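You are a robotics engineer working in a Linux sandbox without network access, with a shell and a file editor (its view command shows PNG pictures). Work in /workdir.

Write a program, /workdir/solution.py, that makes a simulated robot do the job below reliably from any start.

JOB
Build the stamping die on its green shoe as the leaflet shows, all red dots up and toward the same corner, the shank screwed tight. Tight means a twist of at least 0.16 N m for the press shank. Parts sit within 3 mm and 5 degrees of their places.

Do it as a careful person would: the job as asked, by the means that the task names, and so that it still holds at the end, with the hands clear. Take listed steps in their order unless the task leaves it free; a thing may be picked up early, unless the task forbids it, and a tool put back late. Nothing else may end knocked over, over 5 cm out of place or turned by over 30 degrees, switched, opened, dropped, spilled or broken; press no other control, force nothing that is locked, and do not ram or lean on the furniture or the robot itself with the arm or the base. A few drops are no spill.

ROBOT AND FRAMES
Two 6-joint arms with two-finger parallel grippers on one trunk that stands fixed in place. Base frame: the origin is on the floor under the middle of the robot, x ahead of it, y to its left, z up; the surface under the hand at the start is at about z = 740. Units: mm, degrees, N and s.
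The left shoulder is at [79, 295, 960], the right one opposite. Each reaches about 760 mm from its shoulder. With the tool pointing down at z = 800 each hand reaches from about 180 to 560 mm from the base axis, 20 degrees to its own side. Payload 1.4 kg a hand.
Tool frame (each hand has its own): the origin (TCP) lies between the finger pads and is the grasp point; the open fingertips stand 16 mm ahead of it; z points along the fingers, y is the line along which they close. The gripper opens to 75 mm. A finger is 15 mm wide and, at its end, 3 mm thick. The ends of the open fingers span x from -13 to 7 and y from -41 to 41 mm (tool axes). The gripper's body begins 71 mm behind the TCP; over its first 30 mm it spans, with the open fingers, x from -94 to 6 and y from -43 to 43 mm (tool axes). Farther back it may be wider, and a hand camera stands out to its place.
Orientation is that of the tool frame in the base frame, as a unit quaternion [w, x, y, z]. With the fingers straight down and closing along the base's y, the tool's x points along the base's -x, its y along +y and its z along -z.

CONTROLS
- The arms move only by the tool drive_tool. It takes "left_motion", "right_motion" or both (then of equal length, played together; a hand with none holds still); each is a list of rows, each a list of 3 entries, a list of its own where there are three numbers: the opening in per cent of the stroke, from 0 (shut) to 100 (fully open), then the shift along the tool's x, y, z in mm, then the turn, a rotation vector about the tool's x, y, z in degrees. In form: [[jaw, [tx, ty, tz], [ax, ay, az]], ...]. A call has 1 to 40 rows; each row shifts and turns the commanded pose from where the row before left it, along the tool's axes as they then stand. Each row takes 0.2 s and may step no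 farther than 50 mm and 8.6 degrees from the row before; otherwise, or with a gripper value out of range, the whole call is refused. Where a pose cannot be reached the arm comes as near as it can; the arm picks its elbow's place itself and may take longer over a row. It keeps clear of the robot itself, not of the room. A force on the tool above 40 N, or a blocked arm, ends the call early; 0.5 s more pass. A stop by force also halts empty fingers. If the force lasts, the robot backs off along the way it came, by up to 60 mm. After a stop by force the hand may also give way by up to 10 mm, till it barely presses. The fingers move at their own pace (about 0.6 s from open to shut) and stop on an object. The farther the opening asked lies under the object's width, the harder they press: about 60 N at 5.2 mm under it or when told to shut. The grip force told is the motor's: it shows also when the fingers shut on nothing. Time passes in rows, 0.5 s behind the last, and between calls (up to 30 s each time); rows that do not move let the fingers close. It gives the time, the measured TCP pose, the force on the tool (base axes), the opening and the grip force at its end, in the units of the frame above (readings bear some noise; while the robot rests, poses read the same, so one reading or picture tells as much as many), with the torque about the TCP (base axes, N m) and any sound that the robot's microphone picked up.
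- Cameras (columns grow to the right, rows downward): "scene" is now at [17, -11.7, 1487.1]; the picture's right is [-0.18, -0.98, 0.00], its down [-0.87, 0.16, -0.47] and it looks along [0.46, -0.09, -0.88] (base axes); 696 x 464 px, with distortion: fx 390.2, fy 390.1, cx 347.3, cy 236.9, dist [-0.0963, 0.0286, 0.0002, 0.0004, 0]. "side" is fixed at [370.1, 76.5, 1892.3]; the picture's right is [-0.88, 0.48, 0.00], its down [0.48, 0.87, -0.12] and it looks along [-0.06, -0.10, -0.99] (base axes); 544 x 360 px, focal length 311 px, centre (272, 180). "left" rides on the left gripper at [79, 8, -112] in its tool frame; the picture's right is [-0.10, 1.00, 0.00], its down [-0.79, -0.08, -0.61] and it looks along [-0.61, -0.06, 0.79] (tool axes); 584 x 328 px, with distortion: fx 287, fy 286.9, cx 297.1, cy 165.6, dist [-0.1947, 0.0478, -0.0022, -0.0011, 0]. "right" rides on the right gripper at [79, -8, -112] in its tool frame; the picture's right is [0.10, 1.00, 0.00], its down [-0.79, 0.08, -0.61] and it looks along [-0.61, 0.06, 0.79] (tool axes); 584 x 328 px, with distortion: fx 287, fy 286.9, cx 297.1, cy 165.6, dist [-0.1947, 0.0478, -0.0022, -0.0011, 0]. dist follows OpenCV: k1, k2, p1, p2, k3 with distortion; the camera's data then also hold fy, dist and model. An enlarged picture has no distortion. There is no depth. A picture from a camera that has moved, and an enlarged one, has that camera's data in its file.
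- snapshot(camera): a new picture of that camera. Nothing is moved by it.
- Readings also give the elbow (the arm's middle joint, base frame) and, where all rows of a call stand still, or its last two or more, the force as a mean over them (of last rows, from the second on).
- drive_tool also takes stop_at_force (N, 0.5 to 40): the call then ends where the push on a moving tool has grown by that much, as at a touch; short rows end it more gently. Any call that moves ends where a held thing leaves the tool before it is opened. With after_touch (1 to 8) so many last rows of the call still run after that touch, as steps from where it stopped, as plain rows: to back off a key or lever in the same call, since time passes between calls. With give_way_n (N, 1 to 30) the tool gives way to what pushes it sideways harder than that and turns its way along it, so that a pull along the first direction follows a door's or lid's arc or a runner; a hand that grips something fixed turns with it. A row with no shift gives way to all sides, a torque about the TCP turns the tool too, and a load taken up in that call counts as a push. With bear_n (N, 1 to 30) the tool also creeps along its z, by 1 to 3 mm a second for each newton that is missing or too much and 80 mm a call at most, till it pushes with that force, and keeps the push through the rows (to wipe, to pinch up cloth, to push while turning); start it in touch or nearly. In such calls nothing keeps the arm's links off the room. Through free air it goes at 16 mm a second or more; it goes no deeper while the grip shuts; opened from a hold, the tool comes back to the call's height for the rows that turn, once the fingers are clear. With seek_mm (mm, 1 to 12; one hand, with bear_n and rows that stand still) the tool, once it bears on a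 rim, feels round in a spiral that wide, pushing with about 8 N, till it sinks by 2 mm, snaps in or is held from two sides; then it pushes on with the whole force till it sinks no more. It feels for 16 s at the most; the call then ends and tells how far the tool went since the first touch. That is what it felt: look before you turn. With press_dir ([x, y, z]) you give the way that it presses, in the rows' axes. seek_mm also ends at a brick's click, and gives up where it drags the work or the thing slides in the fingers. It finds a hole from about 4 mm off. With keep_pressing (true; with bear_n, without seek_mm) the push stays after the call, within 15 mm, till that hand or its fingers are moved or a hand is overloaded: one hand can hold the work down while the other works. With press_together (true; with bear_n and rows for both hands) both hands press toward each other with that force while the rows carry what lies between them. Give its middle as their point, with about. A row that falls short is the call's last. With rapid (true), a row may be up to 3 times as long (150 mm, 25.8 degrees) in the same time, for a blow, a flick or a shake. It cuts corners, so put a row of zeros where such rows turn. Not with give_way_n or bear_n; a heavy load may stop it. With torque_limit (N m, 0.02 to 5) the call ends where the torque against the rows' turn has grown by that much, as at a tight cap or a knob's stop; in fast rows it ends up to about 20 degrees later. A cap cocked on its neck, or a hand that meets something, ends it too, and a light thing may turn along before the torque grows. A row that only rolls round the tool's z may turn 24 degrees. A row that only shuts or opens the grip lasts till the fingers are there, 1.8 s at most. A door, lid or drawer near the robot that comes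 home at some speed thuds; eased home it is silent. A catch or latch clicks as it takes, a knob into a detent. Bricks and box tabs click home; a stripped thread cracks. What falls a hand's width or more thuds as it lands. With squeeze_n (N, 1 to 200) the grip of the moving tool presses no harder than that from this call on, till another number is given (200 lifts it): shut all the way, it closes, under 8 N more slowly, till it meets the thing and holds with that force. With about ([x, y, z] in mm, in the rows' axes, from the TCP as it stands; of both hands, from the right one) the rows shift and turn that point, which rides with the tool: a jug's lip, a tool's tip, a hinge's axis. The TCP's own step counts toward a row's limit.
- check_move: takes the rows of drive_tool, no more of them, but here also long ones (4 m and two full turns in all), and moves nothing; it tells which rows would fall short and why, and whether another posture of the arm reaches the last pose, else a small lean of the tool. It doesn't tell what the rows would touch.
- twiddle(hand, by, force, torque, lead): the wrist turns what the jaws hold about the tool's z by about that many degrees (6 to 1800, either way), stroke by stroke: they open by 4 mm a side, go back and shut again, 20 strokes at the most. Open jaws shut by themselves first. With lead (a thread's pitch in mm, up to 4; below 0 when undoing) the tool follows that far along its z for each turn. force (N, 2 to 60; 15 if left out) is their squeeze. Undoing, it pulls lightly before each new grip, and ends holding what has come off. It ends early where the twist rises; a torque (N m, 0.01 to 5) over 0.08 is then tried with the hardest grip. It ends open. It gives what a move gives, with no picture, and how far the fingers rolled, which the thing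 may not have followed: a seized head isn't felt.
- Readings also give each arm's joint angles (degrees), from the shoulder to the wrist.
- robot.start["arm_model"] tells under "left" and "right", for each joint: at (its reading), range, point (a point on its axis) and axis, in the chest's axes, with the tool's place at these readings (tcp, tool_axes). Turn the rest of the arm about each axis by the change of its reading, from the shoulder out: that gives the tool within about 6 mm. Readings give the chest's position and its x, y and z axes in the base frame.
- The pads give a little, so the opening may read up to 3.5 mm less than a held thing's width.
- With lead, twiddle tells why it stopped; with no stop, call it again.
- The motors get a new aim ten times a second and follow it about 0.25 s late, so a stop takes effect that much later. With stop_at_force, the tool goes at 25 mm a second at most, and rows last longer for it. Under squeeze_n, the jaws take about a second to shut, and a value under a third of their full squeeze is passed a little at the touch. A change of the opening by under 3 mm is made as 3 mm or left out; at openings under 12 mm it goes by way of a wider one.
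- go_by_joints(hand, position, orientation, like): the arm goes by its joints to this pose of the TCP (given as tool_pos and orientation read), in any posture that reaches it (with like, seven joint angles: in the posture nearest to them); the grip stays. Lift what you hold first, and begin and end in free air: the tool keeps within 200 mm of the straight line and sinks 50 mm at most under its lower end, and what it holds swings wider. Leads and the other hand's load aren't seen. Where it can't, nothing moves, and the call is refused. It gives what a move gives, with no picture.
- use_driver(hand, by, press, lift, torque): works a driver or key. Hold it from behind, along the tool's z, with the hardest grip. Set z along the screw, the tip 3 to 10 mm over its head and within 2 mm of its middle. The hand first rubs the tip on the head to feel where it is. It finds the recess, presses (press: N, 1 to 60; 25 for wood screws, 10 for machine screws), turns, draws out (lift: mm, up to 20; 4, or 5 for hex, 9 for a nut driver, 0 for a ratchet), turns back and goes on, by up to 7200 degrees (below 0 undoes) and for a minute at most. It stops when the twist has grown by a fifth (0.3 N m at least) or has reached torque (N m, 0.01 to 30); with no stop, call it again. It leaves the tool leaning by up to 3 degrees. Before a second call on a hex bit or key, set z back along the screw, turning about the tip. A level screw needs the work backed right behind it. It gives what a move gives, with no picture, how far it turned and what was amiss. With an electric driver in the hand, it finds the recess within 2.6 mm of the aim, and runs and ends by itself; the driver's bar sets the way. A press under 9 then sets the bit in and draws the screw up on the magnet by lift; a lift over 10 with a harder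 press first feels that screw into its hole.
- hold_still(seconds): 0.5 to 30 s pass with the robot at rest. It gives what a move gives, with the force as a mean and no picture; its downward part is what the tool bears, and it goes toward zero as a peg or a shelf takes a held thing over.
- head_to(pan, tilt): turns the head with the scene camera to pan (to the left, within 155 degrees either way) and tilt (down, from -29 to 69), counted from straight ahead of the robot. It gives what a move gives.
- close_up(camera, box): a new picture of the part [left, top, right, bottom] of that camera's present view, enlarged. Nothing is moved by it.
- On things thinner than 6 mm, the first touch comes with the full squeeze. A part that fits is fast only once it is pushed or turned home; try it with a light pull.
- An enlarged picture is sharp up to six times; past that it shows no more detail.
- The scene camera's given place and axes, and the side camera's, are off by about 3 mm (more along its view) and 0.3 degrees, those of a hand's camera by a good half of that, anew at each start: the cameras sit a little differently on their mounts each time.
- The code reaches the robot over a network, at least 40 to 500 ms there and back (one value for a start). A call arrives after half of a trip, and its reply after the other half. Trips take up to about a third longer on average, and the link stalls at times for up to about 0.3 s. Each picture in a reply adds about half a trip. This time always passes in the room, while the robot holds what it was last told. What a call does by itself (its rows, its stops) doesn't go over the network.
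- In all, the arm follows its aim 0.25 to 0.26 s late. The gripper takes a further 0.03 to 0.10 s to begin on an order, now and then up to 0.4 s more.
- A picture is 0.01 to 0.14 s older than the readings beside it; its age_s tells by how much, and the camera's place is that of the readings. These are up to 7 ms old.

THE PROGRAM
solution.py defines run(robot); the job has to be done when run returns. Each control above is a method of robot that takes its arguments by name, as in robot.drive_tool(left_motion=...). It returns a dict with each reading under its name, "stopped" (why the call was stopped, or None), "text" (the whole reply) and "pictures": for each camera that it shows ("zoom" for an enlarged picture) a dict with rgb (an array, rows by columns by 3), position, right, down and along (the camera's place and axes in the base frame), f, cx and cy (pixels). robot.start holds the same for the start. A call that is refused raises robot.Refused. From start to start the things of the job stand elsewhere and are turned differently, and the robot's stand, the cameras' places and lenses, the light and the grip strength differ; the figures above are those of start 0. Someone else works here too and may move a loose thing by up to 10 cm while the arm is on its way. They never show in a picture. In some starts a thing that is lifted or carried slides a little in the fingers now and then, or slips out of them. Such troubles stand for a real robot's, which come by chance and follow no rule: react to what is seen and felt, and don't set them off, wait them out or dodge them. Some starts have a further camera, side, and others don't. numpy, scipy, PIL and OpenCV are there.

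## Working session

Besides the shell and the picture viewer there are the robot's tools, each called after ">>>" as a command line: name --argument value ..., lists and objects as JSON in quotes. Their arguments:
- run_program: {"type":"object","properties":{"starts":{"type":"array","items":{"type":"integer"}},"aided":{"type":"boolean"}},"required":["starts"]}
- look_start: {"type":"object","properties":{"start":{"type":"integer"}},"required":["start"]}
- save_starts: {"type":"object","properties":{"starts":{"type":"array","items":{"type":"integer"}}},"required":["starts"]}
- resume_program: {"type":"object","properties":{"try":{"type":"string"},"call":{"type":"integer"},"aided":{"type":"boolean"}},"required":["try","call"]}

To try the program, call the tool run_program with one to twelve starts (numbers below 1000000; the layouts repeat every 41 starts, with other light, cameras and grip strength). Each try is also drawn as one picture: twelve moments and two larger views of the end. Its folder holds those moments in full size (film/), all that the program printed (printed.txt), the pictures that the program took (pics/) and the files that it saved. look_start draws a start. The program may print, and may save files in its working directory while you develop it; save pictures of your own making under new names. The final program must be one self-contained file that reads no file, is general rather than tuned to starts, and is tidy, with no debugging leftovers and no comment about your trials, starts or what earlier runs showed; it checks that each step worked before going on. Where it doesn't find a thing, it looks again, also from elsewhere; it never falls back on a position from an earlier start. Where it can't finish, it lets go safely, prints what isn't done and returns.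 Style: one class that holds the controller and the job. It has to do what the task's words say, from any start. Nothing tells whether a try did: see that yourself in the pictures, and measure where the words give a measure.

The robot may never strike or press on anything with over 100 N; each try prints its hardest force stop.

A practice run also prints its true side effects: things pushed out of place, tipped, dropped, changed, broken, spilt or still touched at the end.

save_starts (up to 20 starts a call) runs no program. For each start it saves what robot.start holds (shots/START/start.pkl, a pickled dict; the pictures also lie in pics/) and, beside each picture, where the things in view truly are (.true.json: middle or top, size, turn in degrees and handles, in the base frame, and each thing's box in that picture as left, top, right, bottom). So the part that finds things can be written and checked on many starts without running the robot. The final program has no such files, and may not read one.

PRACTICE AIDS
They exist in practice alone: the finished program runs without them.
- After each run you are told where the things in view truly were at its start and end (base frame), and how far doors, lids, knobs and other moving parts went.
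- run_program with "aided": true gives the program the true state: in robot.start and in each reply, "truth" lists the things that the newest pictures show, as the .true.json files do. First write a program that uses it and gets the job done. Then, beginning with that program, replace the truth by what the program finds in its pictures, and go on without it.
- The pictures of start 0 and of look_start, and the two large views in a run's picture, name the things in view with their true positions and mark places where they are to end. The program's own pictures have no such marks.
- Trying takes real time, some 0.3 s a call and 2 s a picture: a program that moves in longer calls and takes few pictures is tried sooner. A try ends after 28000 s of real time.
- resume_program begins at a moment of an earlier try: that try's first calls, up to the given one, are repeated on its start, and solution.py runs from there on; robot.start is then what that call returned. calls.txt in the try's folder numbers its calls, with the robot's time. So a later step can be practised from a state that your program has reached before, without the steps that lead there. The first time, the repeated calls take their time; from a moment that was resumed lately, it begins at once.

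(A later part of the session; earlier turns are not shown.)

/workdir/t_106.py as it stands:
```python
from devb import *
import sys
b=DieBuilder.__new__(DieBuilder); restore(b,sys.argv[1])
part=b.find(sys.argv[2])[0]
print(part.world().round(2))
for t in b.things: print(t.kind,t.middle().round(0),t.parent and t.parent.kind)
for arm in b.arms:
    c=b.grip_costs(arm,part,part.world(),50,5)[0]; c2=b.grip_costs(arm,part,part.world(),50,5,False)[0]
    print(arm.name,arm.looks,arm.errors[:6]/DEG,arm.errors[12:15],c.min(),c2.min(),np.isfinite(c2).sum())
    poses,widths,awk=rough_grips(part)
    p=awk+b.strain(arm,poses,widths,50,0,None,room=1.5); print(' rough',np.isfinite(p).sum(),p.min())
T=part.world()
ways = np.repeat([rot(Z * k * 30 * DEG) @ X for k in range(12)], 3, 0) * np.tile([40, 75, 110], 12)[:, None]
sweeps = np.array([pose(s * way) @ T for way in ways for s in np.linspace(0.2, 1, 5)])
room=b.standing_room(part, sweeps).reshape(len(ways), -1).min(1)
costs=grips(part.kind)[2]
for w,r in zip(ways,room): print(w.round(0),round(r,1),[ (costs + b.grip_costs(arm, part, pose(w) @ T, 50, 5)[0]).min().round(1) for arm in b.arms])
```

View /workdir/runs/053_start140/film.png

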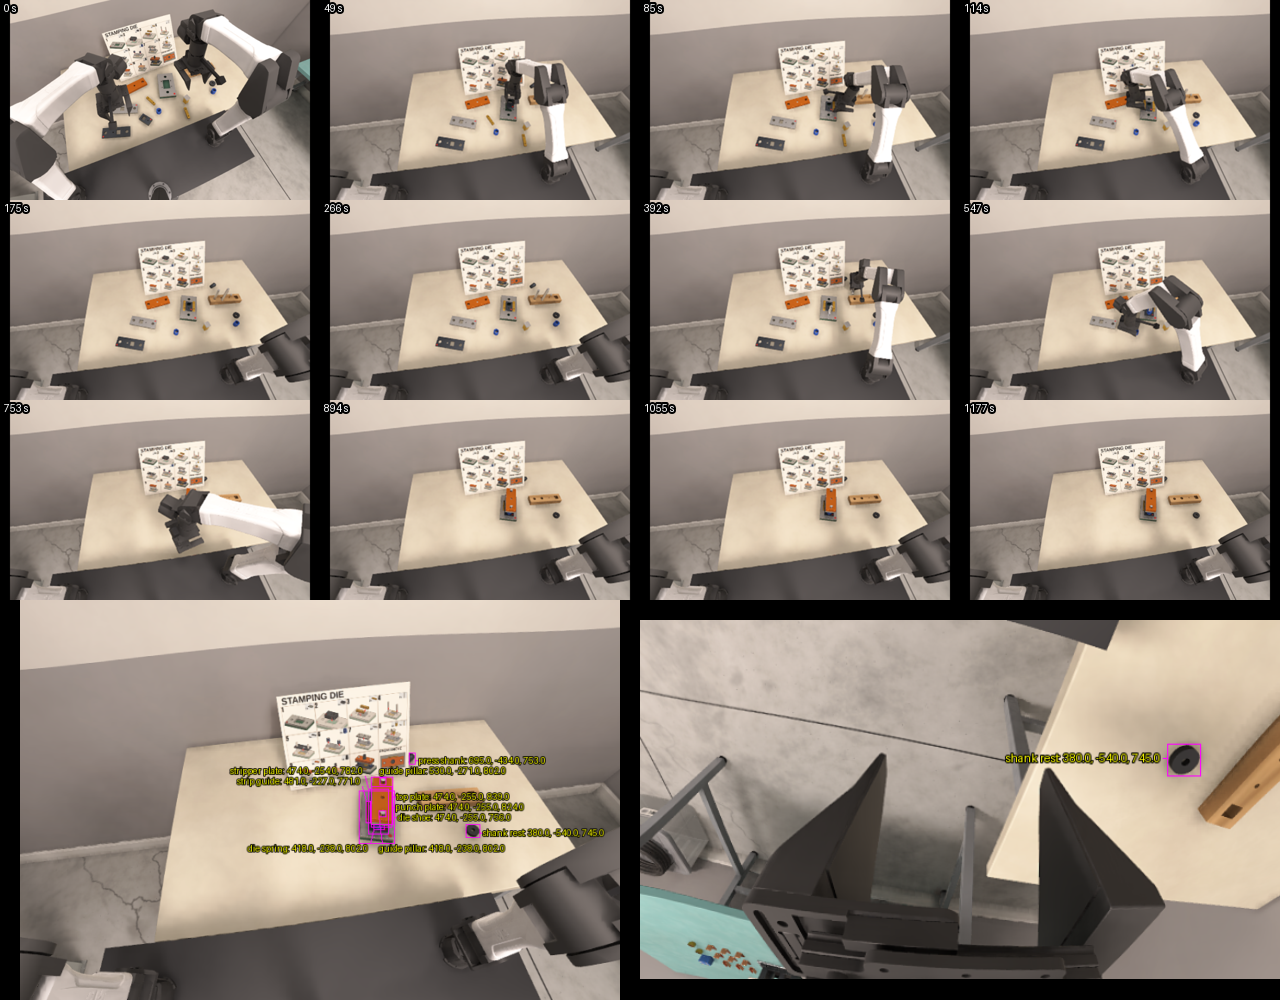

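```bash
cd /workdir && grep -n "SETBACK\|seek \|MARK" runs/053_start140/log.txt | cut -c1-150 | sed -n 1,90p; ls runs/053_start140/over*; OMP_NUM_THREADS=1 python3 t_106.py 053_start140/state505.pkl shank | head -30
```

```text
1:   1.8 MARK recover 3
4:  10.4 seek leaflet 0.91 [ 718.73 -198.84  867.6 ] [-0.86 -0.06  0.5 ]
5:  10.4 seek block 0.84 [ 502.45 -507.42  755.  ] [0. 0. 1.]
6:  10.4 seek shoe 0.76 [ 473.8  -253.88  756.5 ] [0. 0. 1.]
7:  10.4 seek top plate 0.88 [542.13 -66.91 749.  ] [0. 0. 1.]
8:  10.4 seek punch plate 0.73 [414.05  33.39 746.  ] [0. 0. 1.]
9:  10.4 seek stripper 0.79 [297.89 113.66 744.  ] [0. 0. 1.]
10:  10.4 seek insert 0.82 [305.94 -58.5  750.  ] [0. 0. 1.]
11:  10.4 seek square punch 0.69 [ 327.03 -316.05  769.5 ] [0. 0. 1.]
12:  10.4 seek guide 0.83 [ 407.64 -125.43  747.  ] [0. 0. 1.]
13:  10.4 seek guide 0.82 [ 257.81 -288.82  747.  ] [0. 0. 1.]
14:  10.4 seek spring 0.86 [ 322.71 -506.3   756.  ] [0. 0. 1.]
15:  10.4 seek spring 0.84 [ 324.34 -143.86  756.  ] [0. 0. 1.]
16:  10.4 seek rest 0.88 [ 381.5  -539.69  745.  ] [0. 0. 1.]
17:  10.4 seek shank 0.77 [ 629.8  -473.5   753.75] [-0.48  0.88 -0.05]
18:  10.4 MARK insert 14
56:  58.8 MARK guide 42
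96:  86.6 MARK guide 68
132: 120.0 MARK pillar 92
144: 140.8 SETBACK the pillar slipped out of the fingers
145: 140.8 MARK recover 102
150: 153.2 seek pillar 0.46 [871.73  71.12 748.  ] [0.14 0.99 0.  ]
152: 156.6 seek pillar 0.31 [ 546.26 -454.01  748.  ] [0.04 1.   0.  ]
153: 156.6 seek askew pillar 0.42 [ 493.39 -500.24  801.96] [-0.55 -0.6   0.58]
154: 156.6 seek pillar 0.46 [871.73  71.12 748.  ] [0.14 0.99 0.  ]
155: 156.6 seek askew pillar 0.55 [ 452.11 -202.5   778.07] [ 0.88 -0.2   0.44]
158: 165.9 SETBACK the pillar isn't where it was
159: 165.9 MARK recover 119
161: 173.0 seek pillar 0.46 [871.76  71.61 748.  ] [-0.13 -0.99  0.  ]
162: 173.0 seek pillar 0.46 [871.76  71.61 748.  ] [-0.13 -0.99  0.  ]
164: 183.0 seek pillar 0.14 [ 383.64 -262.06  796.  ] [0. 0. 1.]
165: 183.0 seek askew pillar 0.30 [ 418.07 -302.27  795.57] [ 0.74 -0.48  0.47]
166: 183.0 seek pillar 0.46 [871.76  71.61 748.  ] [-0.13 -0.99  0.  ]
167: 183.0 seek askew pillar 0.60 [ 445.94 -200.72  778.28] [ 0.87 -0.2   0.46]
170: 192.2 SETBACK the pillar isn't where it was
171: 192.2 MARK recover 133
173: 198.6 seek pillar 0.38 [869.71  56.71 748.  ] [-0.13 -0.99  0.  ]
174: 198.6 seek pillar 0.38 [869.71  56.71 748.  ] [-0.13 -0.99  0.  ]
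176: 208.0 seek pillar 0.25 [ 458.14 -195.97  748.  ] [-0.98  0.18  0.  ]
177: 208.0 seek askew pillar 0.39 [ 426.93 -220.9   811.95] [-0.25  0.68  0.69]
178: 208.0 seek pillar 0.38 [869.71  56.71 748.  ] [-0.13 -0.99  0.  ]
179: 208.0 seek askew pillar 0.51 [ 451.67 -202.28  778.13] [ 0.89 -0.21  0.4 ]
181: 217.6 seek pillar 0.32 [ 193.31 -341.07  796.  ] [0. 0. 1.]
182: 217.6 seek askew pillar 0.24 [ 296.69 -321.02  798.45] [-0.36 -0.02  0.93]
184: 225.3 seek pillar 0.39 [180.74 -11.34 748.  ] [-0.01  1.    0.  ]
185: 225.3 seek askew pillar 0.38 [378.9  -70.93 789.5 ] [-0.52 -0.52  0.68]
187: 231.7 seek pillar 0.38 [ 179.64 -507.31  748.  ] [ 0. -1.  0.]
188: 231.7 seek askew pillar 0.31 [ 290.03 -514.01  796.42] [-0.2  -0.41  0.89]
195: 251.5 seek pillar 0.28 [329.15 135.82 748.  ] [-0.17 -0.99  0.  ]
196: 251.5 seek askew pillar 0.61 [302.69 136.73 797.23] [0.03 0.5  0.86]
199: 260.3 MARK pillar 160
244: 303.3 MARK pillar 191
248: 332.7 SETBACK the pillar isn't where it was
249: 332.7 MARK recover 193
251: 339.4 seek shank 0.76 [ 661.91 -456.92  753.75] [-0.51  0.86 -0.05]
252: 339.4 seek pillar 0.66 [ 627.77 -476.94  748.  ] [ 0.38 -0.93  0.  ]
253: 339.4 MARK pillar 203
264: 366.9 MARK recover 212
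266: 371.4 seek shank 0.37 [904.92  30.63 753.75] [-0.99 -0.14 -0.05]
267: 371.4 seek pillar 0.78 [ 615.5  -459.04  748.  ] [-0.99  0.15  0.  ]
268: 371.4 seek shank 0.37 [904.92  30.63 753.75] [-0.99 -0.14 -0.05]
270: 381.0 seek shank 0.73 [ 700.52 -432.65  753.75] [-0.63  0.78 -0.05]
272: 381.0 MARK pillar 225
319: 425.1 MARK stripper 258
338: 455.7 MARK stripper 275
372: 496.4 MARK spring 301
412: 534.2 MARK spring 327
448: 568.6 MARK punch plate 353
482: 604.5 MARK round punch 379
523: 645.8 MARK square punch 408
571: 681.8 MARK top plate 440
607: 716.0 MARK shank 468
611: 721.2 SETBACK the shank isn't where it was
612: 721.2 MARK recover 470
614: 725.5 seek shank 0.41 [ 691.38 -433.05  753.75] [ 0.8  -0.59 -0.05]
615: 725.5 seek shank 0.41 [ 691.38 -433.05  753.75] [ 0.8  -0.59 -0.05]
617: 734.6 seek shank 0.53 [ 701.66 -430.67  753.75] [-0.62  0.78 -0.05]
618: 734.6 seek askew shank 0.49 [ 694.8  -435.45  755.41] [-0.61  0.79 -0.07]
619: 734.6 seek shank 0.41 [ 691.38 -433.05  753.75] [ 0.8  -0.59 -0.05]
620: 734.6 seek askew shank 0.48 [ 381.9  -235.06  825.24] [-0.85  0.22 -0.47]
622: 744.6 seek shank 0.43 [ 169.06 -237.98  753.75] [-1.   -0.   -0.05]
623: 744.6 seek askew shank 0.30 [ 386.55 -242.18  772.71] [-0.13 -0.99 -0.11]
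625: 752.9 seek shank 0.45 [ 165.4  -223.15  753.75] [ 1.    0.01 -0.05]
626: 752.9 seek askew shank 0.36 [ 166.49 -223.49  748.84] [ 0.94  0.03 -0.35]
628: 757.5 seek shank 0.41 [ 172.06 -466.64  753.75] [-1.   -0.   -0.05]
629: 757.5 seek askew shank 0.21 [ 424.45 -548.99  768.05] [-0.77  0.05 -0.63]
632: 772.8 seek shank 0.28 [182.29 230.93 763.5 ] [-0. -0. -1.]
633: 772.8 seek askew shank 0.37 [184.74 232.29 768.28] [-0.15 -0.   -0.99]
636: 786.8 seek shank 0.40 [ 381.93 -543.61  753.75] [-0.95  0.3  -0.05]
637: 786.8 seek askew shank 0.19 [ 463.28 -612.21  783.  ] [-0.3  -0.21  0.93]
runs/053_start140/over113.png
runs/053_start140/over129.png
runs/053_start140/over14.png
runs/053_start140/over143.png
runs/053_start140/over203.png
runs/053_start140/over222.png
runs/053_start140/over480.png
runs/053_start140/over517.png
runs/053_start140/over529.png
runs/053_start140/over541.png
runs/053_start140/over556.png
runs/053_start140/over565.png
runs/053_start140/over574.png
runs/053_start140/over583.png
runs/053_start140/over592.png
runs/053_start140/over601.png
runs/053_start140/over610.png
runs/053_start140/over619.png
runs/053_start140/over628.png
runs/053_start140/over637.png
runs/053_start140/over646.png
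runs/053_start140/over655.png
runs/053_start140/over664.png
runs/053_start140/over673.png
runs/053_start140/over682.png
runs/053_start140/over691.png
runs/053_start140/over700.png
runs/053_start140/over709.png
runs/053_start140/over718.png
runs/053_start140/over727.png
runs/053_start140/over736.png
runs/053_start140/over745.png
runs/053_start140/over754.png
runs/053_start140/over763.png
runs/053_start140/over772.png
[[  -0.77   -0.03   -0.63  720.87]
 [  -0.63    0.04    0.77 -453.27]
 [  -0.      1.     -0.05  754.88]
 [   0.      0.      0.      1.  ]]
leaflet [ 719. -199.  867.] None
block [ 502. -507.  755.] None
pillar [ 417. -238.  801.] shoe
round punch [ 458. -250.  810.] shoe
shoe [ 473. -254.  755.] None
top plate [ 472. -253.  839.] shoe
punch plate [ 473. -254.  823.] shoe
stripper [ 473. -254.  781.] shoe
insert [ 473. -254.  763.] shoe
square punch [ 485. -257.  809.] shoe
guide [ 465. -282.  770.] shoe
guide [ 481. -226.  770.] shoe
spring [ 417. -238.  801.] shoe
spring [ 528. -270.  801.] shoe
rest [ 382. -540.  745.] None
pillar [ 529. -270.  801.] shoe
shank [ 706. -435.  754.] None
right 130 [ 0.63  0.32  0.23  1.88 -2.43 -0.98] [8.41 2.9  0.74] inf 1.1368264768240588 26
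 rough 0 inf
left 3 [ 0.39 -3.09  3.22 -0.44 -1.21  3.71] [  1.97   6.88 -13.18] inf inf 0
 rough 0 inf
[40.  0.  0.] -9.9 [np.float64(inf), np.float64(inf)]
[75.  0.  0.] -42.6 [np.float64(inf), np.float64(inf)]
[110.   0.   0.] -75.3 [np.float64(inf), np.float64(inf)]
[35. 20.  0.] -12.1 [np.float64(inf), np.float64(inf)]
[65. 37.  0.] -46.6 [np.float64(inf), np.float64(inf)]
```

```bash
cd /workdir && cat src/b_shapes.py; cat devb.py
```

```text
# --------------------------------------------------------------------------------- shapes

def rect(length, width, x=0, y=0):
    return 4, x, y, length / 2, width / 2


def disc(diameter, x=0, y=0):
    return 16, x, y, diameter / 2, diameter / 2


class Shape:
    """A body as the cameras and the planner know it: edge samples, convex solids, coloured spots."""

    def __init__(self, spacing=2.0):
        self.spacing = spacing
        self.edges = np.zeros((0, 7))       # point, tangent, radius of the tube whose outline is seen
        self.solids = []                    # half-spaces of a solid and of the holes through it
        self.boxes = []                     # middle, half sizes, whether it is round
        self.spots = []                     # point on or just under the surface, its colour
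        self.low, self.high = np.full(3, np.inf), np.full(3, -np.inf)
        self.is_plate = False

    def line(self, a, b, radii=(0, 0)):
        a, b = np.array(a, float), np.array(b, float)
        n = max(2, round(norm(b - a) / self.spacing))
        s = (np.arange(n)[:, None] + 0.5) / n
        rows = np.c_[a + s * (b - a), np.tile((b - a) / norm(b - a), (n, 1)), radii[0] + s * (radii[1] - radii[0])]
        self.edges = np.vstack([self.edges, rows])
        return self

    def outline(self, figure, z, tube=0):
        sides, x, y, a, b = figure
        if sides == 4:
            corners = [(x - a, y - b, z), (x + a, y - b, z), (x + a, y + b, z), (x - a, y + b, z)]
            for i in range(4):
                self.line(corners[i - 1], corners[i])
        else:
            n = 16 if a < 5 else 28 if a < 10 else 40
            c, s = np.cos(np.arange(n) * 2 * np.pi / n), np.sin(np.arange(n) * 2 * np.pi / n)
            self.edges = np.vstack([self.edges, np.c_[x + a * c, y + a * s, z + 0 * c, -s, c, 0 * c, tube + 0 * c]])
        return self

    @staticmethod
    def half_spaces(figure, z0, z1, grow, slope=0):
        sides, x, y, a, b = figure
        k = np.arange(sides)
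        c, s = np.cos(k * 2 * np.pi / sides), np.sin(k * 2 * np.pi / sides)
        reach = np.where(k % 2, b, a) * (np.cos(np.pi / sides) if sides > 4 and grow < 0 else 1) + grow
        walls = np.c_[c, s, slope + 0 * c, reach + c * x + s * y + slope * z0]
        return np.vstack([walls, [0, 0, 1, z1 + grow], [0, 0, -1, grow - z0]])

    def solid(self, figure, z0, z1, holes=(), slope=0):
        sides, x, y, a, b = figure
        self.solids.append((self.half_spaces(figure, z0, z1, -0.15, slope),
                            [self.half_spaces(hole, z0, z1, 0.15) for hole in holes]))
        self.boxes.append((np.array([x, y, (z0 + z1) / 2]), np.array([a, b, (z1 - z0) / 2]), sides > 4))
        return self.cover([(x - a, y - b, z0), (x + a, y + b, z1)])

    def cover(self, points):
        self.low, self.high = np.min([self.low, *points], 0), np.max([self.high, *points], 0)
        self.middle, self.sizes = (self.low + self.high) / 2, self.high - self.low
        return self

    def prism(self, figure, z0, z1, holes=(), top=None, rims=(True, True)):
        """An upright box or cylinder with holes through it; with `top`, a cone that ends in this diameter."""
        sides, x, y, a, _ = figure
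        upper = figure if top is None else disc(top, x, y)
        for rim, z, shown in zip((figure, upper), (z0, z1), rims):
            if shown:
                self.outline(rim, z)
        for hole in holes:
            self.outline(hole, z0).outline(hole, z1)
        for n, cx, cy, dx, dy in (figure, *holes):
            if n == 4:
                for i, j in itertools.product((-1, 1), repeat=2):
                    self.line((cx + i * dx, cy + j * dy, z0), (cx + i * dx, cy + j * dy, z1))
        if sides > 4:
            for side in (-1, 1):
                self.line((x, y, z0), (x, y, z1), (side * a, side * upper[3]))
        return self.solid(figure, z0, z1, holes, (a - upper[3]) / (z1 - z0))

    def hull(self, points):
        planes = np.unique(ConvexHull(points).equations.round(5), axis=0)
        self.solids.append((planes * [1, 1, 1, -1], []))
        return self.cover(points)

    def paint(self, colour, xs, ys, zs):
        self.spots += [(np.array(p, float), colour) for p in itertools.product(xs, ys, zs)]
        return self

    def dot(self, diameter, x, y, z):
        return self.outline(disc(diameter, x, y), z).paint("red", (x - 1, x + 1), (y - 1, y + 1), (z,))

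    def contour(self, eye):
        """The points and tangents of the edges, with the outlines of round faces as seen from `eye`."""
        points, tangents, radii = self.edges[:, :3], self.edges[:, 3:6], self.edges[:, 6:]
        side = np.cross(tangents, eye - points)
        distance = np.linalg.norm(side, axis=1, keepdims=True) + 1e-9
        side /= distance
        k = np.minimum(np.abs(radii) / distance, 1)
        return points + radii * side * np.sqrt(1 - k * k) + np.abs(radii) * k * np.cross(side, tangents), tangents

    def hides(self, eye, points):
        """Which of the points this body hides from `eye`."""
        def span(planes, index):
            rate = (eye - points[index]) @ planes[:, :3].T
            t = (planes[:, 3] - points[index] @ planes[:, :3].T) / np.where(np.abs(rate) < 1e-9, 1e-9, rate)
            return np.where(rate <= -1e-9, t, 0).max(1), np.where(rate > -1e-9, t, 1).min(1)

        hidden = np.zeros(len(points), bool)
        rays, way = points - eye, self.middle - eye
        near = (rays @ way) ** 2 > (rays * rays).sum(1) * (way @ way - self.sizes @ self.sizes / 4)
        for planes, holes in self.solids if near.any() else ():
            index = np.flatnonzero(near & ~hidden)
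            enter, leave = span(planes, index)
            keep = enter < leave
            for hole in holes:
                index, enter, leave = index[keep], enter[keep], leave[keep]
                a, b = span(hole, index)
                keep = (a > enter + 1e-9) | (b < leave - 1e-9)
            hidden[index[keep]] = True
        return hidden

    def distance(self, points):
        """The signed distance of points from the body, its holes taken as filled."""
        nearest = np.full(points.shape[:-1], np.inf)
        for middle, half, is_round in self.boxes:
            d = np.abs(points - middle)
            if is_round:
                d = np.stack([np.hypot(d[..., 0], d[..., 1]) - half[0], d[..., 2] - half[2]], -1)
            else:
                d = d - half
            nearest = np.minimum(nearest, np.linalg.norm(np.maximum(d, 0), axis=-1) + np.minimum(d.max(-1), 0))
        return nearest

    def resting(self, tilt):
        """Its pose on the table, over the origin, when it is turned by this rotation vector in degrees."""
        T = pose(R=rot(np.multiply(tilt, DEG))) @ pose(-self.middle)
        tangents = self.edges[:, 3:6] @ T[:3, :3].T
        lowest = apply(T, self.edges[:, :3])[:, 2] - np.abs(self.edges[:, 6]) * np.hypot(*tangents.T[:2])
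        return raised(T, TABLE - lowest.min())

    def is_round(self):
        return all(box[2] for box in self.boxes)

    def colours(self):
        return {colour for _, colour in self.spots}

    def any_turns(self, steepest):
        """Rotations of it, some 20 degrees apart, in all the ways that it could lean by up to so many degrees."""
        found = []
        for tilt in np.arange(0, steepest + 11, 20) * DEG:
            yaws = np.linspace(0, 2 * np.pi, max(1, round(18 * np.sin(tilt))), endpoint=False)
            spins = np.arange(0, 1 if self.is_round() else 360 if "red" in self.colours() else 180, 20) * DEG
            found += [rot(Z * yaw) @ rot(X * tilt) @ rot(Z * spin) for yaw in yaws for spin in spins]
        return found

    def fallen(self, T, tilt):
        """Its pose on the table when it comes down from pose T to rest in this way."""
        way = self.resting(tilt)
        R = T[:3, :3] @ way[:3, :3].T
        yaw = np.arctan2(R[1, 0] - R[0, 1], R[0, 0] + R[1, 1])
        return pose(apply(T, self.middle) * [1, 1, 0], rot(Z * yaw)) @ way


PILLAR_HOLES = [disc(16.6, -58), disc(16.6, 58)]
PUNCH_HOLES = [disc(6.5, -16), rect(22.2, 25.2, 12)]


def shoe_shape():
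    shape = Shape(3).prism(rect(170, 100), 14, 24, [rect(65.6, 41.6), disc(17, -58), disc(17, 58)])
    shape.prism(rect(170, 100), 0, 14, rims=(True, False)).dot(12, -74, -39.5, 24)
    for x, y in itertools.product((-22, 22), (-29, 29)):
        shape.prism(disc(5, x, y), 24, 30.5, rims=(False, False))
        shape.prism(disc(5, x, y), 30.5, 33, top=2.6, rims=(False, True))
    return shape.paint("green", (-20, 0, 20), (-8, 8), (14,)).paint("grey", (-45, 0, 45, 75), (-42, 42), (24,))


def plate_shape(height, colour, holes):
    shape = Shape(3).prism(rect(152, 56), 0, height, PILLAR_HOLES + holes)
    shape.is_plate = True
    return shape.paint(colour, (-50, -30, -10, 10, 30, 50), (-20, 20), (0, height))


def spring_shape():
    shape = Shape().solid(disc(27), 1, 31, [disc(19.5)])
    for side in (-1, 1):
        shape.outline(disc(23.2), 29.4, side * 2.6).outline(disc(23.2), 2.6, side * 2.6)
        shape.line((0, 0, 6), (0, 0, 26), (side * 14, side * 14))
    for angle in np.arange(8) * 45 * DEG:
        shape.paint("blue", (11.6 * np.cos(angle),), (11.6 * np.sin(angle),), (2.6, 29.4))
    return shape


def mount_shape():
    """The robot's beam and shoulders."""
    shape = Shape().solid(rect(400, 856, -36), 788, 858)
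    for y in (-300, 300):
        shape.solid(disc(100, 60, y), 858, 915).solid(disc(130, 60, y), 915, 1050)
    return shape


def leaflet_shape():
    shape = Shape(10).outline(rect(297, 420), 0).solid(rect(297, 420), -4, 0)
    shape.paint("paper", (-144, 144), (-180, -90, 0, 90, 180), (0,))
    return shape.paint("paper", (120,), (-190, -120, -50), (0,))


SHAPES = {
    "shoe": shoe_shape(),
    "insert": Shape().prism(rect(64, 40), 0, 20, PUNCH_HOLES).dot(8, -25, -13.2, 20)
                     .paint("dark", (-8, -3, 28), (-16, 16), (0, 20)).paint("dark", (-26,), (4, 14), (0, 20)),
    "guide": Shape().prism(rect(68, 14), 0, 14, [disc(6.5, -22), disc(6.5, 22)])
                    .paint("gold", (-30, -13, 0, 13, 30), (-3, 3), (0, 14))
                    .paint("gold", (-25, -8, 8, 25), (-7, 7), (7,)),
    "pillar": Shape(4).prism(disc(13), 0, 4.7, top=16, rims=(True, False))
                      .prism(disc(16), 4.7, 107.3, rims=(True, False))
                      .prism(disc(16), 107.3, 112, top=13, rims=(False, True))
                      .paint("steel", (-5.7, 5.7), (-5.7, 5.7), (30, 56, 82)),
    "stripper": plate_shape(8, "dark", PUNCH_HOLES).dot(8, -68, -20, 8),
    "spring": spring_shape(),
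    "punch plate": plate_shape(12, "grey", PUNCH_HOLES).dot(8, -68, -20, 12),
    "round punch": Shape(1.5).prism(disc(5.5), 0, 49, rims=(True, False))
                             .prism(disc(13), 49, 58, rims=(True, False))
                             .prism(disc(13), 58, 59, top=11.6, rims=(False, True))
                             .paint("gold", (-2, 2), (-2, 2), (10, 25, 40)),
    "square punch": Shape().prism(rect(21, 24), 0, 49, rims=(True, False))
                           .prism(rect(27, 30), 49, 58.3, rims=(True, False))
                           .prism(rect(26.2, 29.2), 58.3, 59, rims=(False, True))
                           .paint("gold", (-10.5, 10.5), (-6, 6), (10, 22, 34))
                           .paint("gold", (-5, 5), (-12, 12), (10, 22, 34)),
    "top plate": plate_shape(18, "orange", [disc(10)]),
    "shank": Shape(1.5).prism(disc(7.6), 0, 2, top=9.8, rims=(True, False))
                       .prism(disc(9.8), 2, 6.8, rims=(False, True))
                       .prism(disc(28), 7, 19.5, rims=(True, False)).prism(disc(25), 19.5, 45, rims=(False, False))
                       .prism(disc(25), 45, 47, top=21)
                       .paint("black", (-8.9, 8.9), (-8.9, 8.9), (24, 32, 40)).paint("black", (-5, 5), (0,), (47,))
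                       .paint("black", (-10, 10), (-10, 10), (13,)),
    "rest": Shape().prism(disc(40), 0, 10, [disc(11.8)]).paint("black", (-10, 10), (-10, 0, 10), (10,)),
    "block": Shape(4).prism(rect(210, 56), 0, 30, [disc(18, -75), disc(18, -25), disc(7.8, 25), rect(23.7, 26.6, 75)])
                     .paint("wood", (-95, -50, 0, 50, 97), (-20, 20), (30,)),
    "leaflet": leaflet_shape(),
    "mount": mount_shape(),
}

# The ways in which a thing can rest on the table, the usual one first: rotation vectors in degrees.
UPRIGHT, UPSIDE_DOWN = 0 * X, 180 * X
WAYS = {
    "leaflet": [-60 * Y],
    "block": [UPRIGHT],
    "shoe": [UPRIGHT],
    "top plate": [UPRIGHT],
    "punch plate": [UPRIGHT],
    "stripper": [UPRIGHT],
    "insert": [UPRIGHT, UPSIDE_DOWN, 90 * X, -90 * X],
    "square punch": [UPRIGHT, 86.5 * X, 86.5 * Y, UPSIDE_DOWN],
    "guide": [UPRIGHT, 90 * X],
    "spring": [UPRIGHT, 90 * X],
    "rest": [UPRIGHT],
    "shank": [92.8 * X, UPSIDE_DOWN],
    "pillar": [90 * X, UPRIGHT],
    "round punch": [85.6 * X, UPSIDE_DOWN],
}
HOSTS = set(WAYS) - {"leaflet"}          # what a dropped part may come to lie on
# Logarithms of brightness, red over green and green over blue, against the table's; and their spreads.
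COLOURS = {
    "table": ((-0.1, 0, 0), (0.4, 0.035, 0.04)),
    "shade": ((-0.25, 0.01, 0.01), (0.5, 0.06, 0.07)),
    "paper": ((0.1, -0.03, -0.07), (0.3, 0.045, 0.06)),
    "grey": ((-0.2, -0.04, -0.1), (0.4, 0.04, 0.045)),
    "steel": ((-0.45, 0.03, 0.02), (0.3, 0.1, 0.15)),
    "dark": ((-1.05, -0.08, -0.15), (0.4, 0.09, 0.1)),
    "black": ((-1.0, -0.03, -0.07), (0.5, 0.09, 0.13)),
    "wood": ((-0.3, 0.18, 0.27), (0.4, 0.08, 0.11)),
    "gold": ((-0.55, 0.21, 0.8), (0.5, 0.13, 0.35)),
    "orange": ((-0.85, 0.6, 1.1), (0.5, 0.2, 0.4)),
    "red": ((-0.7, 1.1, 0), (0.6, 0.5, 0.25)),
    "green": ((-0.8, -0.38, 0.06), (0.5, 0.16, 0.14)),
    "blue": ((-0.65, -0.42, -0.7), (0.6, 0.25, 0.3)),
}
import sys,time,traceback
sys.path.insert(0,'/workdir')
import sol
from sol import *
import pickle
np.set_printoptions(precision=2,suppress=True,linewidth=170)
KIND={'die shoe':'shoe','die insert':'insert','strip guide':'guide','guide pillar':'pillar','stripper plate':'stripper','die spring':'spring','punch plate':'punch plate','round punch':'round punch','square punch':'square punch','top plate':'top plate','press shank':'shank','shank rest':'rest','tool block':'block','leaflet':'leaflet'}
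def true_pose(t):
    R=rot(Z*t['yaw']*DEG)
    if t['name']=='press shank' and t['tilt']>45: return pose(t['centre'],R@rot(X*-t['tilt']*DEG))@pose((0,0,-23.5))
    return pose([*t['centre'][:2],t['foot_top_z'][0]],R)
def draw(view,bodies,scale=1.5):
    im=cv2.resize(view.rgb,None,fx=scale,fy=scale,interpolation=cv2.INTER_CUBIC)
    seen=view.visible_edges(bodies)
    if sum(map(len,seen.values())):
      for p in view.samples(seen,[])[0]: cv2.circle(im,tuple(np.round((p*scale+(scale-1)/2)*16).astype(int)),12,(0,255,0),-1,cv2.LINE_AA,4)
    return im
def f6(e): return '['+' '.join(f'{v:.2f}' for v in e[:3])+' | '+' '.join(f'{v/DEG:.2f}' for v in e[3:])+']'
class Proxy:
    def __init__(s,robot,n=0): s.r=robot; s.calls=n; s.start=robot.start; s.Refused=robot.Refused
    def __getattr__(s,k):
        f=getattr(s.r,k)
        def g(**kw): s.calls+=1; return f(**kw)
        return g
def restore(s,path):
    s.__dict__.update(pickle.load(open('/workdir/runs/'+path,'rb')))
    for t in s.things+s.missing+s.places: t.shape=SHAPES[t.kind]
    for t in s.things+s.missing+[s.mount]+[a.origin for a in s.arms if a.origin]:
        for k,v in dict(askew=False,last_seen=None,refuted=[]).items(): t.__dict__.setdefault(k,v)
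    for t in s.missing:
        if s.ground and t.last_seen is None: t.last_seen=t.middle()
    for p in s.places+[s.stand]+[t.place for t in s.things+s.missing if t.place]: p.__dict__.setdefault('nudge',np.zeros(3))
    s.mount.T=pose(8*X); s.__dict__.setdefault('leans',[]); s.__dict__.setdefault('square',Place("top plate",s.shoe,(0,0,90),28))
class Dev(DieBuilder):
    def __init__(s,robot,resume=None):
        if resume: restore(s,resume); s.robot=Proxy(robot,s.calls)
        else: s.n=0; super().__init__(Proxy(robot))
        s.log=open('log.txt','w'); s.t0=time.time(); s.fits=[]
    def state(s): return {k:v for k,v in s.__dict__.items() if k not in('robot','log','view','find_fingers','last_pic','stop_at')}
    def mark(s,name):
        s.calls=s.robot.calls; pickle.dump(s.state(),open(f'state{s.calls}.pkl','wb')); s.note('MARK',name,s.calls)
    def note(s,*w):
        if w[0]=='fit': return s.fits.append(w[1])
        if w[0]=='held': s.held=w[1]; return
        print(f"{s.reply['t']:6.1f}",*[f6(x) if isinstance(x,np.ndarray) and x.shape==(6,) else f'{x:.2f}' if isinstance(x,float) else x for x in w],file=s.log,flush=True)
    def drive(s,arm,rows,**o):
        aim=arm.aim; h=arm.name
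        try: return super().drive(arm,rows,**o)
        finally:
            r=s.reply
            s.note('   .',h[0],len(rows),'miss',offset(arm.placed(aim),arm.tool.T),'F',r[h+'_wrist_force'],'Tz',r[h+'_wrist_torque'][2],'gap',r[h+'_finger_gap'],r[h+'_gripper_force'],r['stopped'] or '',*(l for l in r['text'].split('\n') if 'sound' in l or 'hear' in l or 'out of reach' in l))
    def hand_view(s,arm,points):
        s.view=super().hand_view(arm,points); s.n+=1; v=s.view
        pickle.dump((s.things,s.arms,arm,points,cv2.imencode('.png',v.rgb)[1],dict(f=v.f,cx=v.centre[0],cy=v.centre[1])),open(f'look{s.n:03d}.pkl','wb'))
        return v
    def measure_hold(s,view,part):
        H=part.T; r=super().measure_hold(view,part); s.note('  hold',s.n,part.kind,s.held,offset(H,part.T))
        cv2.imwrite(f'look{s.n:03d}.jpg',draw(view,[part])[...,::-1]); return r
    def look(s,arm,subject,*a):
        anchor=subject.parent or subject; s.fits=[]
        T0=arm.tool.T; A0=anchor.T
        ok=super().look(arm,subject,*a)
        s.note('  look',s.n,subject.kind,np.array(s.fits+[s.view.agreement([subject])]),'f',round(s.view.f),'rel',offset(inv(A0)@T0,inv(anchor.T)@arm.tool.T),'' if ok else 'FAILED')
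        cv2.imwrite(f'look{s.n:03d}.jpg',draw(s.view,[b for b in s.things if b.rides_on(anchor) or b is arm.held])[...,::-1])
        return ok
    def overview(s):
        v=super().overview(); cv2.imwrite(f'over{s.robot.calls}.png',v.rgb[...,::-1]); return v
    def close_up(s,name,*a):
        p=super().close_up(name,*a); s.last_pic=p; return p
    def gauge_stack(s):
        st=pickle.dumps((s.things,s.head)); r=super().gauge_stack(); s.n+=1; p=s.last_pic
        pickle.dump((st,p),open(f'gauge{s.n:03d}.pkl','wb')); s.note('gauge',s.n,r); return r
    def bring(s,place):
        if not place.taken: s.mark(place.kind)
        if not place.taken and place.kind==getattr(s,'stop_at',None): raise RuntimeError('stop')
        return super().bring(place)
    def free_hands(s):
        s.recoveries=getattr(s,'recoveries',0)+1
        if s.recoveries>getattr(s,'patience',99): raise RuntimeError('patience')
        s.mark('recover'); return super().free_hands()
    def push_home(s,*a):
        r=super().push_home(*a); s.recoveries=0; return r
    def plan_stroke(s,*a):
        s.mark('stroke'); return super().plan_stroke(*a)
    def straighten(s,*a):
        s.mark('straighten'); return super().straighten(*a)
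    def go_on(s):
        s.find_fingers=lambda arm:0; 
        if not hasattr(s,'rest'): s.rest=s.stand.parent; s.rest_home=s.rest.middle(); s.dropped=False
        for p in s.places+[s.stand]+[t.place for t in s.things+s.missing if t.place]: p.covered=p.shape.sizes[0]>100
        if not hasattr(s,'head'):
            s.take(s.robot.head_to(pan=-8,tilt=55)); s.head=camera_pose(s.close_up('scene',np.array([[0,0],[.1,.1]]),6))
        s.build()
```

```bash
cd /workdir && sed -n 130,158p runs/053_start140/log.txt | cut -c1-170; sed -n 244,275p runs/053_start140/log.txt | cut -c1-190; python3 - <<'E'
import cv2,numpy as np
ims=[cv2.imread(f'runs/053_start140/over{k}.png')[330:730,900:1600] for k in (14,113,203,222)]
cv2.imwrite('v/m.png',np.vstack([np.hstack(ims[:2]),np.hstack(ims[2:])]))
E
```

```text
 120.0   look 38 guide [0.74 0.88 0.71] f 598 rel [-0.52 -0.34 -1.04 | -0.05 -0.02 -0.18] 
 120.0 error [-0.44 0.09 -0.40 | 0.85 0.00 0.41]
 120.0 MARK pillar 92
 120.0 plan pillar 0.27 None None
 129.9    . r 34 miss [-1.75 -0.33 -0.06 | -0.05 -0.10 0.13] F [-2.1, 1.2, 0.2] Tz -0.05 gap 75.00 0.10 
 129.9   look 39 pillar [0.82 0.79 0.34] f 395 rel [-2.41 0.06 -0.91 | 0.13 -0.15 -0.35] 
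 131.8    . r 4 miss [0.52 0.25 1.39 | 0.03 -0.13 -0.38] F [0.9, -0.7, -0.2] Tz -0.01 gap 28.40 0.10 
 131.8   look 40 pillar [0.83 0.78 0.33] f 401 rel [0.34 -0.32 -0.24 | 0.24 0.11 0.02] 
 135.3    . r 8 miss [0.43 1.27 0.11 | 0.24 -0.11 0.16] F [1.1, -0.1, 0.5] Tz -0.02 gap 28.40 0.10 
 135.3   look 41 pillar [0.79 0.78 0.29] f 262 rel [1.33 0.68 0.65 | 0.18 -0.11 -0.25] 
 136.8    . r 1 miss [0.13 1.08 0.01 | 0.35 -0.06 0.06] F [0.3, -0.8, 1.6] Tz 0.01 gap 15.00 60.30 
 138.8    . r 7 miss [1.08 -0.95 -2.81 | 0.05 0.16 0.00] F [0.0, -0.2, -1.7] Tz 0.03 gap 15.00 60.10 
 138.8   hold 42 pillar 0.84 [0.29 -0.59 0.43 | 0.46 0.70 -0.00]
 140.8    . r 27 miss [38.80 -228.45 60.56 | 1.02 0.12 -107.32] F [1.7, 0.1, 0.0] Tz -0.01 gap 0.00 41.80 stopped in row 5 (right hand): the held thing left the tool; the
 140.8 SETBACK the pillar slipped out of the fingers
 140.8 MARK recover 102
 141.8    . r 1 miss [0.30 0.30 -0.30 | -0.00 -0.00 -0.00] F [0.5, 0.3, -0.3] Tz -0.01 gap 23.10 0.10 
 145.5    . r 15 miss [-0.22 0.59 0.18 | 0.23 -0.18 -0.13] F [0.9, -1.0, 0.7] Tz 0.03 gap 23.10 0.00 
 153.2    . r 20 miss [0.40 0.01 -0.88 | -0.13 0.10 0.01] F [-3.1, 1.8, -1.0] Tz -0.02 gap 74.80 0.10 
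 153.2   look 43 pillar [0.64 0.45 0.32] f 382 rel [-0.36 -1.39 0.09 | -0.34 0.01 0.02] FAILED
 153.2 seek pillar 0.46 [871.73  71.12 748.  ] [0.14 0.99 0.  ]
 156.6    . r 7 miss [-1.67 0.94 -2.05 | 0.03 0.25 -0.17] F [-0.7, 1.3, -0.2] Tz -0.06 gap 74.80 0.10 
 156.6 seek pillar 0.31 [ 546.26 -454.01  748.  ] [0.04 1.   0.  ]
 156.6 seek askew pillar 0.42 [ 493.39 -500.24  801.96] [-0.55 -0.6   0.58]
 156.6 seek pillar 0.46 [871.73  71.12 748.  ] [0.14 0.99 0.  ]
 156.6 seek askew pillar 0.55 [ 452.11 -202.5   778.07] [ 0.88 -0.2   0.44]
 165.9    . r 14 miss [-1.17 0.33 2.73 | 0.08 -0.18 0.05] F [1.4, 0.1, -0.1] Tz -0.02 gap 74.80 0.10 
 165.9   look 45 pillar [0.59 0.59 0.03] f 502 rel [15.04 31.79 -27.44 | -13.20 8.91 -0.26] 
 165.9 SETBACK the pillar isn't where it was
 303.3 MARK pillar 191
 303.3 plan pillar 1.28 None None
 332.7    . r 23 miss [-2.30 0.21 0.21 | -0.03 -0.03 0.33] F [1.2, 2.8, -0.2] Tz 0.00 gap 75.00 0.00 
 332.7   look 70 pillar [0.36 0.36 0.29] f 446 rel [-0.03 -0.44 -0.11 | -0.06 0.02 -0.08] FAILED
 332.7 SETBACK the pillar isn't where it was
 332.7 MARK recover 193
 339.4    . r 29 miss [-1.26 -0.69 1.95 | -0.18 -0.13 -0.21] F [0.3, -0.1, 0.8] Tz 0.03 gap 75.00 0.20 
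 339.4 seek shank 0.76 [ 661.91 -456.92  753.75] [-0.51  0.86 -0.05]
 339.4 seek pillar 0.66 [ 627.77 -476.94  748.  ] [ 0.38 -0.93  0.  ]
 339.4 MARK pillar 203
 339.4 plan pillar inf (np.float64(8.793095802158438), 'right', array([ 428.56, -462.11,  748.  ])) (np.float64(4.2816925753961845), 'right', array([-40.,   0.,   0.]))
 352.9    . r 20 miss [0.71 0.08 0.27 | 0.13 0.06 -0.10] F [0.6, 0.2, 0.0] Tz -0.07 gap 75.00 0.10 
 352.9   look 71 pillar [0.63 0.63 0.75] f 498 rel [1.99 -1.42 -2.75 | 0.27 0.26 -0.10] 
 354.6    . r 4 miss [-1.18 1.13 -1.95 | -0.11 0.04 0.04] F [0.9, -0.4, 1.1] Tz 0.02 gap 75.00 0.10 
 354.6   look 72 pillar [0.73 0.73 0.78] f 607 rel [-0.04 -0.23 -0.33 | 0.21 0.20 0.00] 
 356.6    . r 5 miss [0.39 0.50 0.72 | 0.11 0.12 0.13] F [-1.3, 0.7, 0.1] Tz 0.01 gap 75.00 0.10 
 361.4    . r 1 miss [2.95 -0.18 2.10 | -0.02 -0.60 -0.03] F [0.5, -0.3, 3.0] Tz 0.00 gap 15.40 16.20 
 363.9    . r 7 miss [-0.17 -0.35 -1.89 | -0.27 0.05 -0.08] F [1.4, -0.3, 1.3] Tz -0.02 gap 15.40 15.40 
 365.1    . r 1 miss [-2.82 0.54 -2.80 | -0.13 0.51 -0.04] F [1.2, -0.2, 0.2] Tz 0.03 gap 75.00 0.10 
 366.9    . r 6 miss [-0.10 0.57 -0.55 | 0.00 0.14 0.01] F [0.4, 1.5, -0.8] Tz -0.02 gap 75.00 0.20 
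 366.9 MARK recover 212
 371.4    . r 19 miss [2.42 -2.48 1.76 | 0.06 -0.16 0.51] F [-1.0, -1.0, 0.0] Tz 0.06 gap 75.00 0.10 
 371.4 seek shank 0.37 [904.92  30.63 753.75] [-0.99 -0.14 -0.05]
 371.4 seek pillar 0.78 [ 615.5  -459.04  748.  ] [-0.99  0.15  0.  ]
 371.4 seek shank 0.37 [904.92  30.63 753.75] [-0.99 -0.14 -0.05]
 381.0    . r 16 miss [-1.05 -3.27 1.18 | 0.15 -0.08 -0.56] F [2.4, 0.6, 0.1] Tz 0.02 gap 75.00 0.10 
 381.0 seek shank 0.73 [ 700.52 -432.65  753.75] [-0.63  0.78 -0.05]
 381.0   look 74 shank [0.72 0.72 0.73] f 713 rel [0.35 2.43 1.51 | 0.56 -0.13 -0.20] 
 381.0 MARK pillar 225
 381.0 plan pillar 3.63 (np.float64(3.9205047045035037), 'right', array([ 537.85, -379.5 ,  740.  ])) None
 387.4    . r 8 miss [-2.37 2.64 -0.66 | 0.06 -0.07 0.24] F [-0.2, -0.1, 0.3] Tz 0.02 gap 75.00 0.10 
 387.4   look 75 pillar [0.79 0.79 0.9 ] f 441 rel [-2.05 1.24 0.26 | 0.28 0.63 -0.04] 
```

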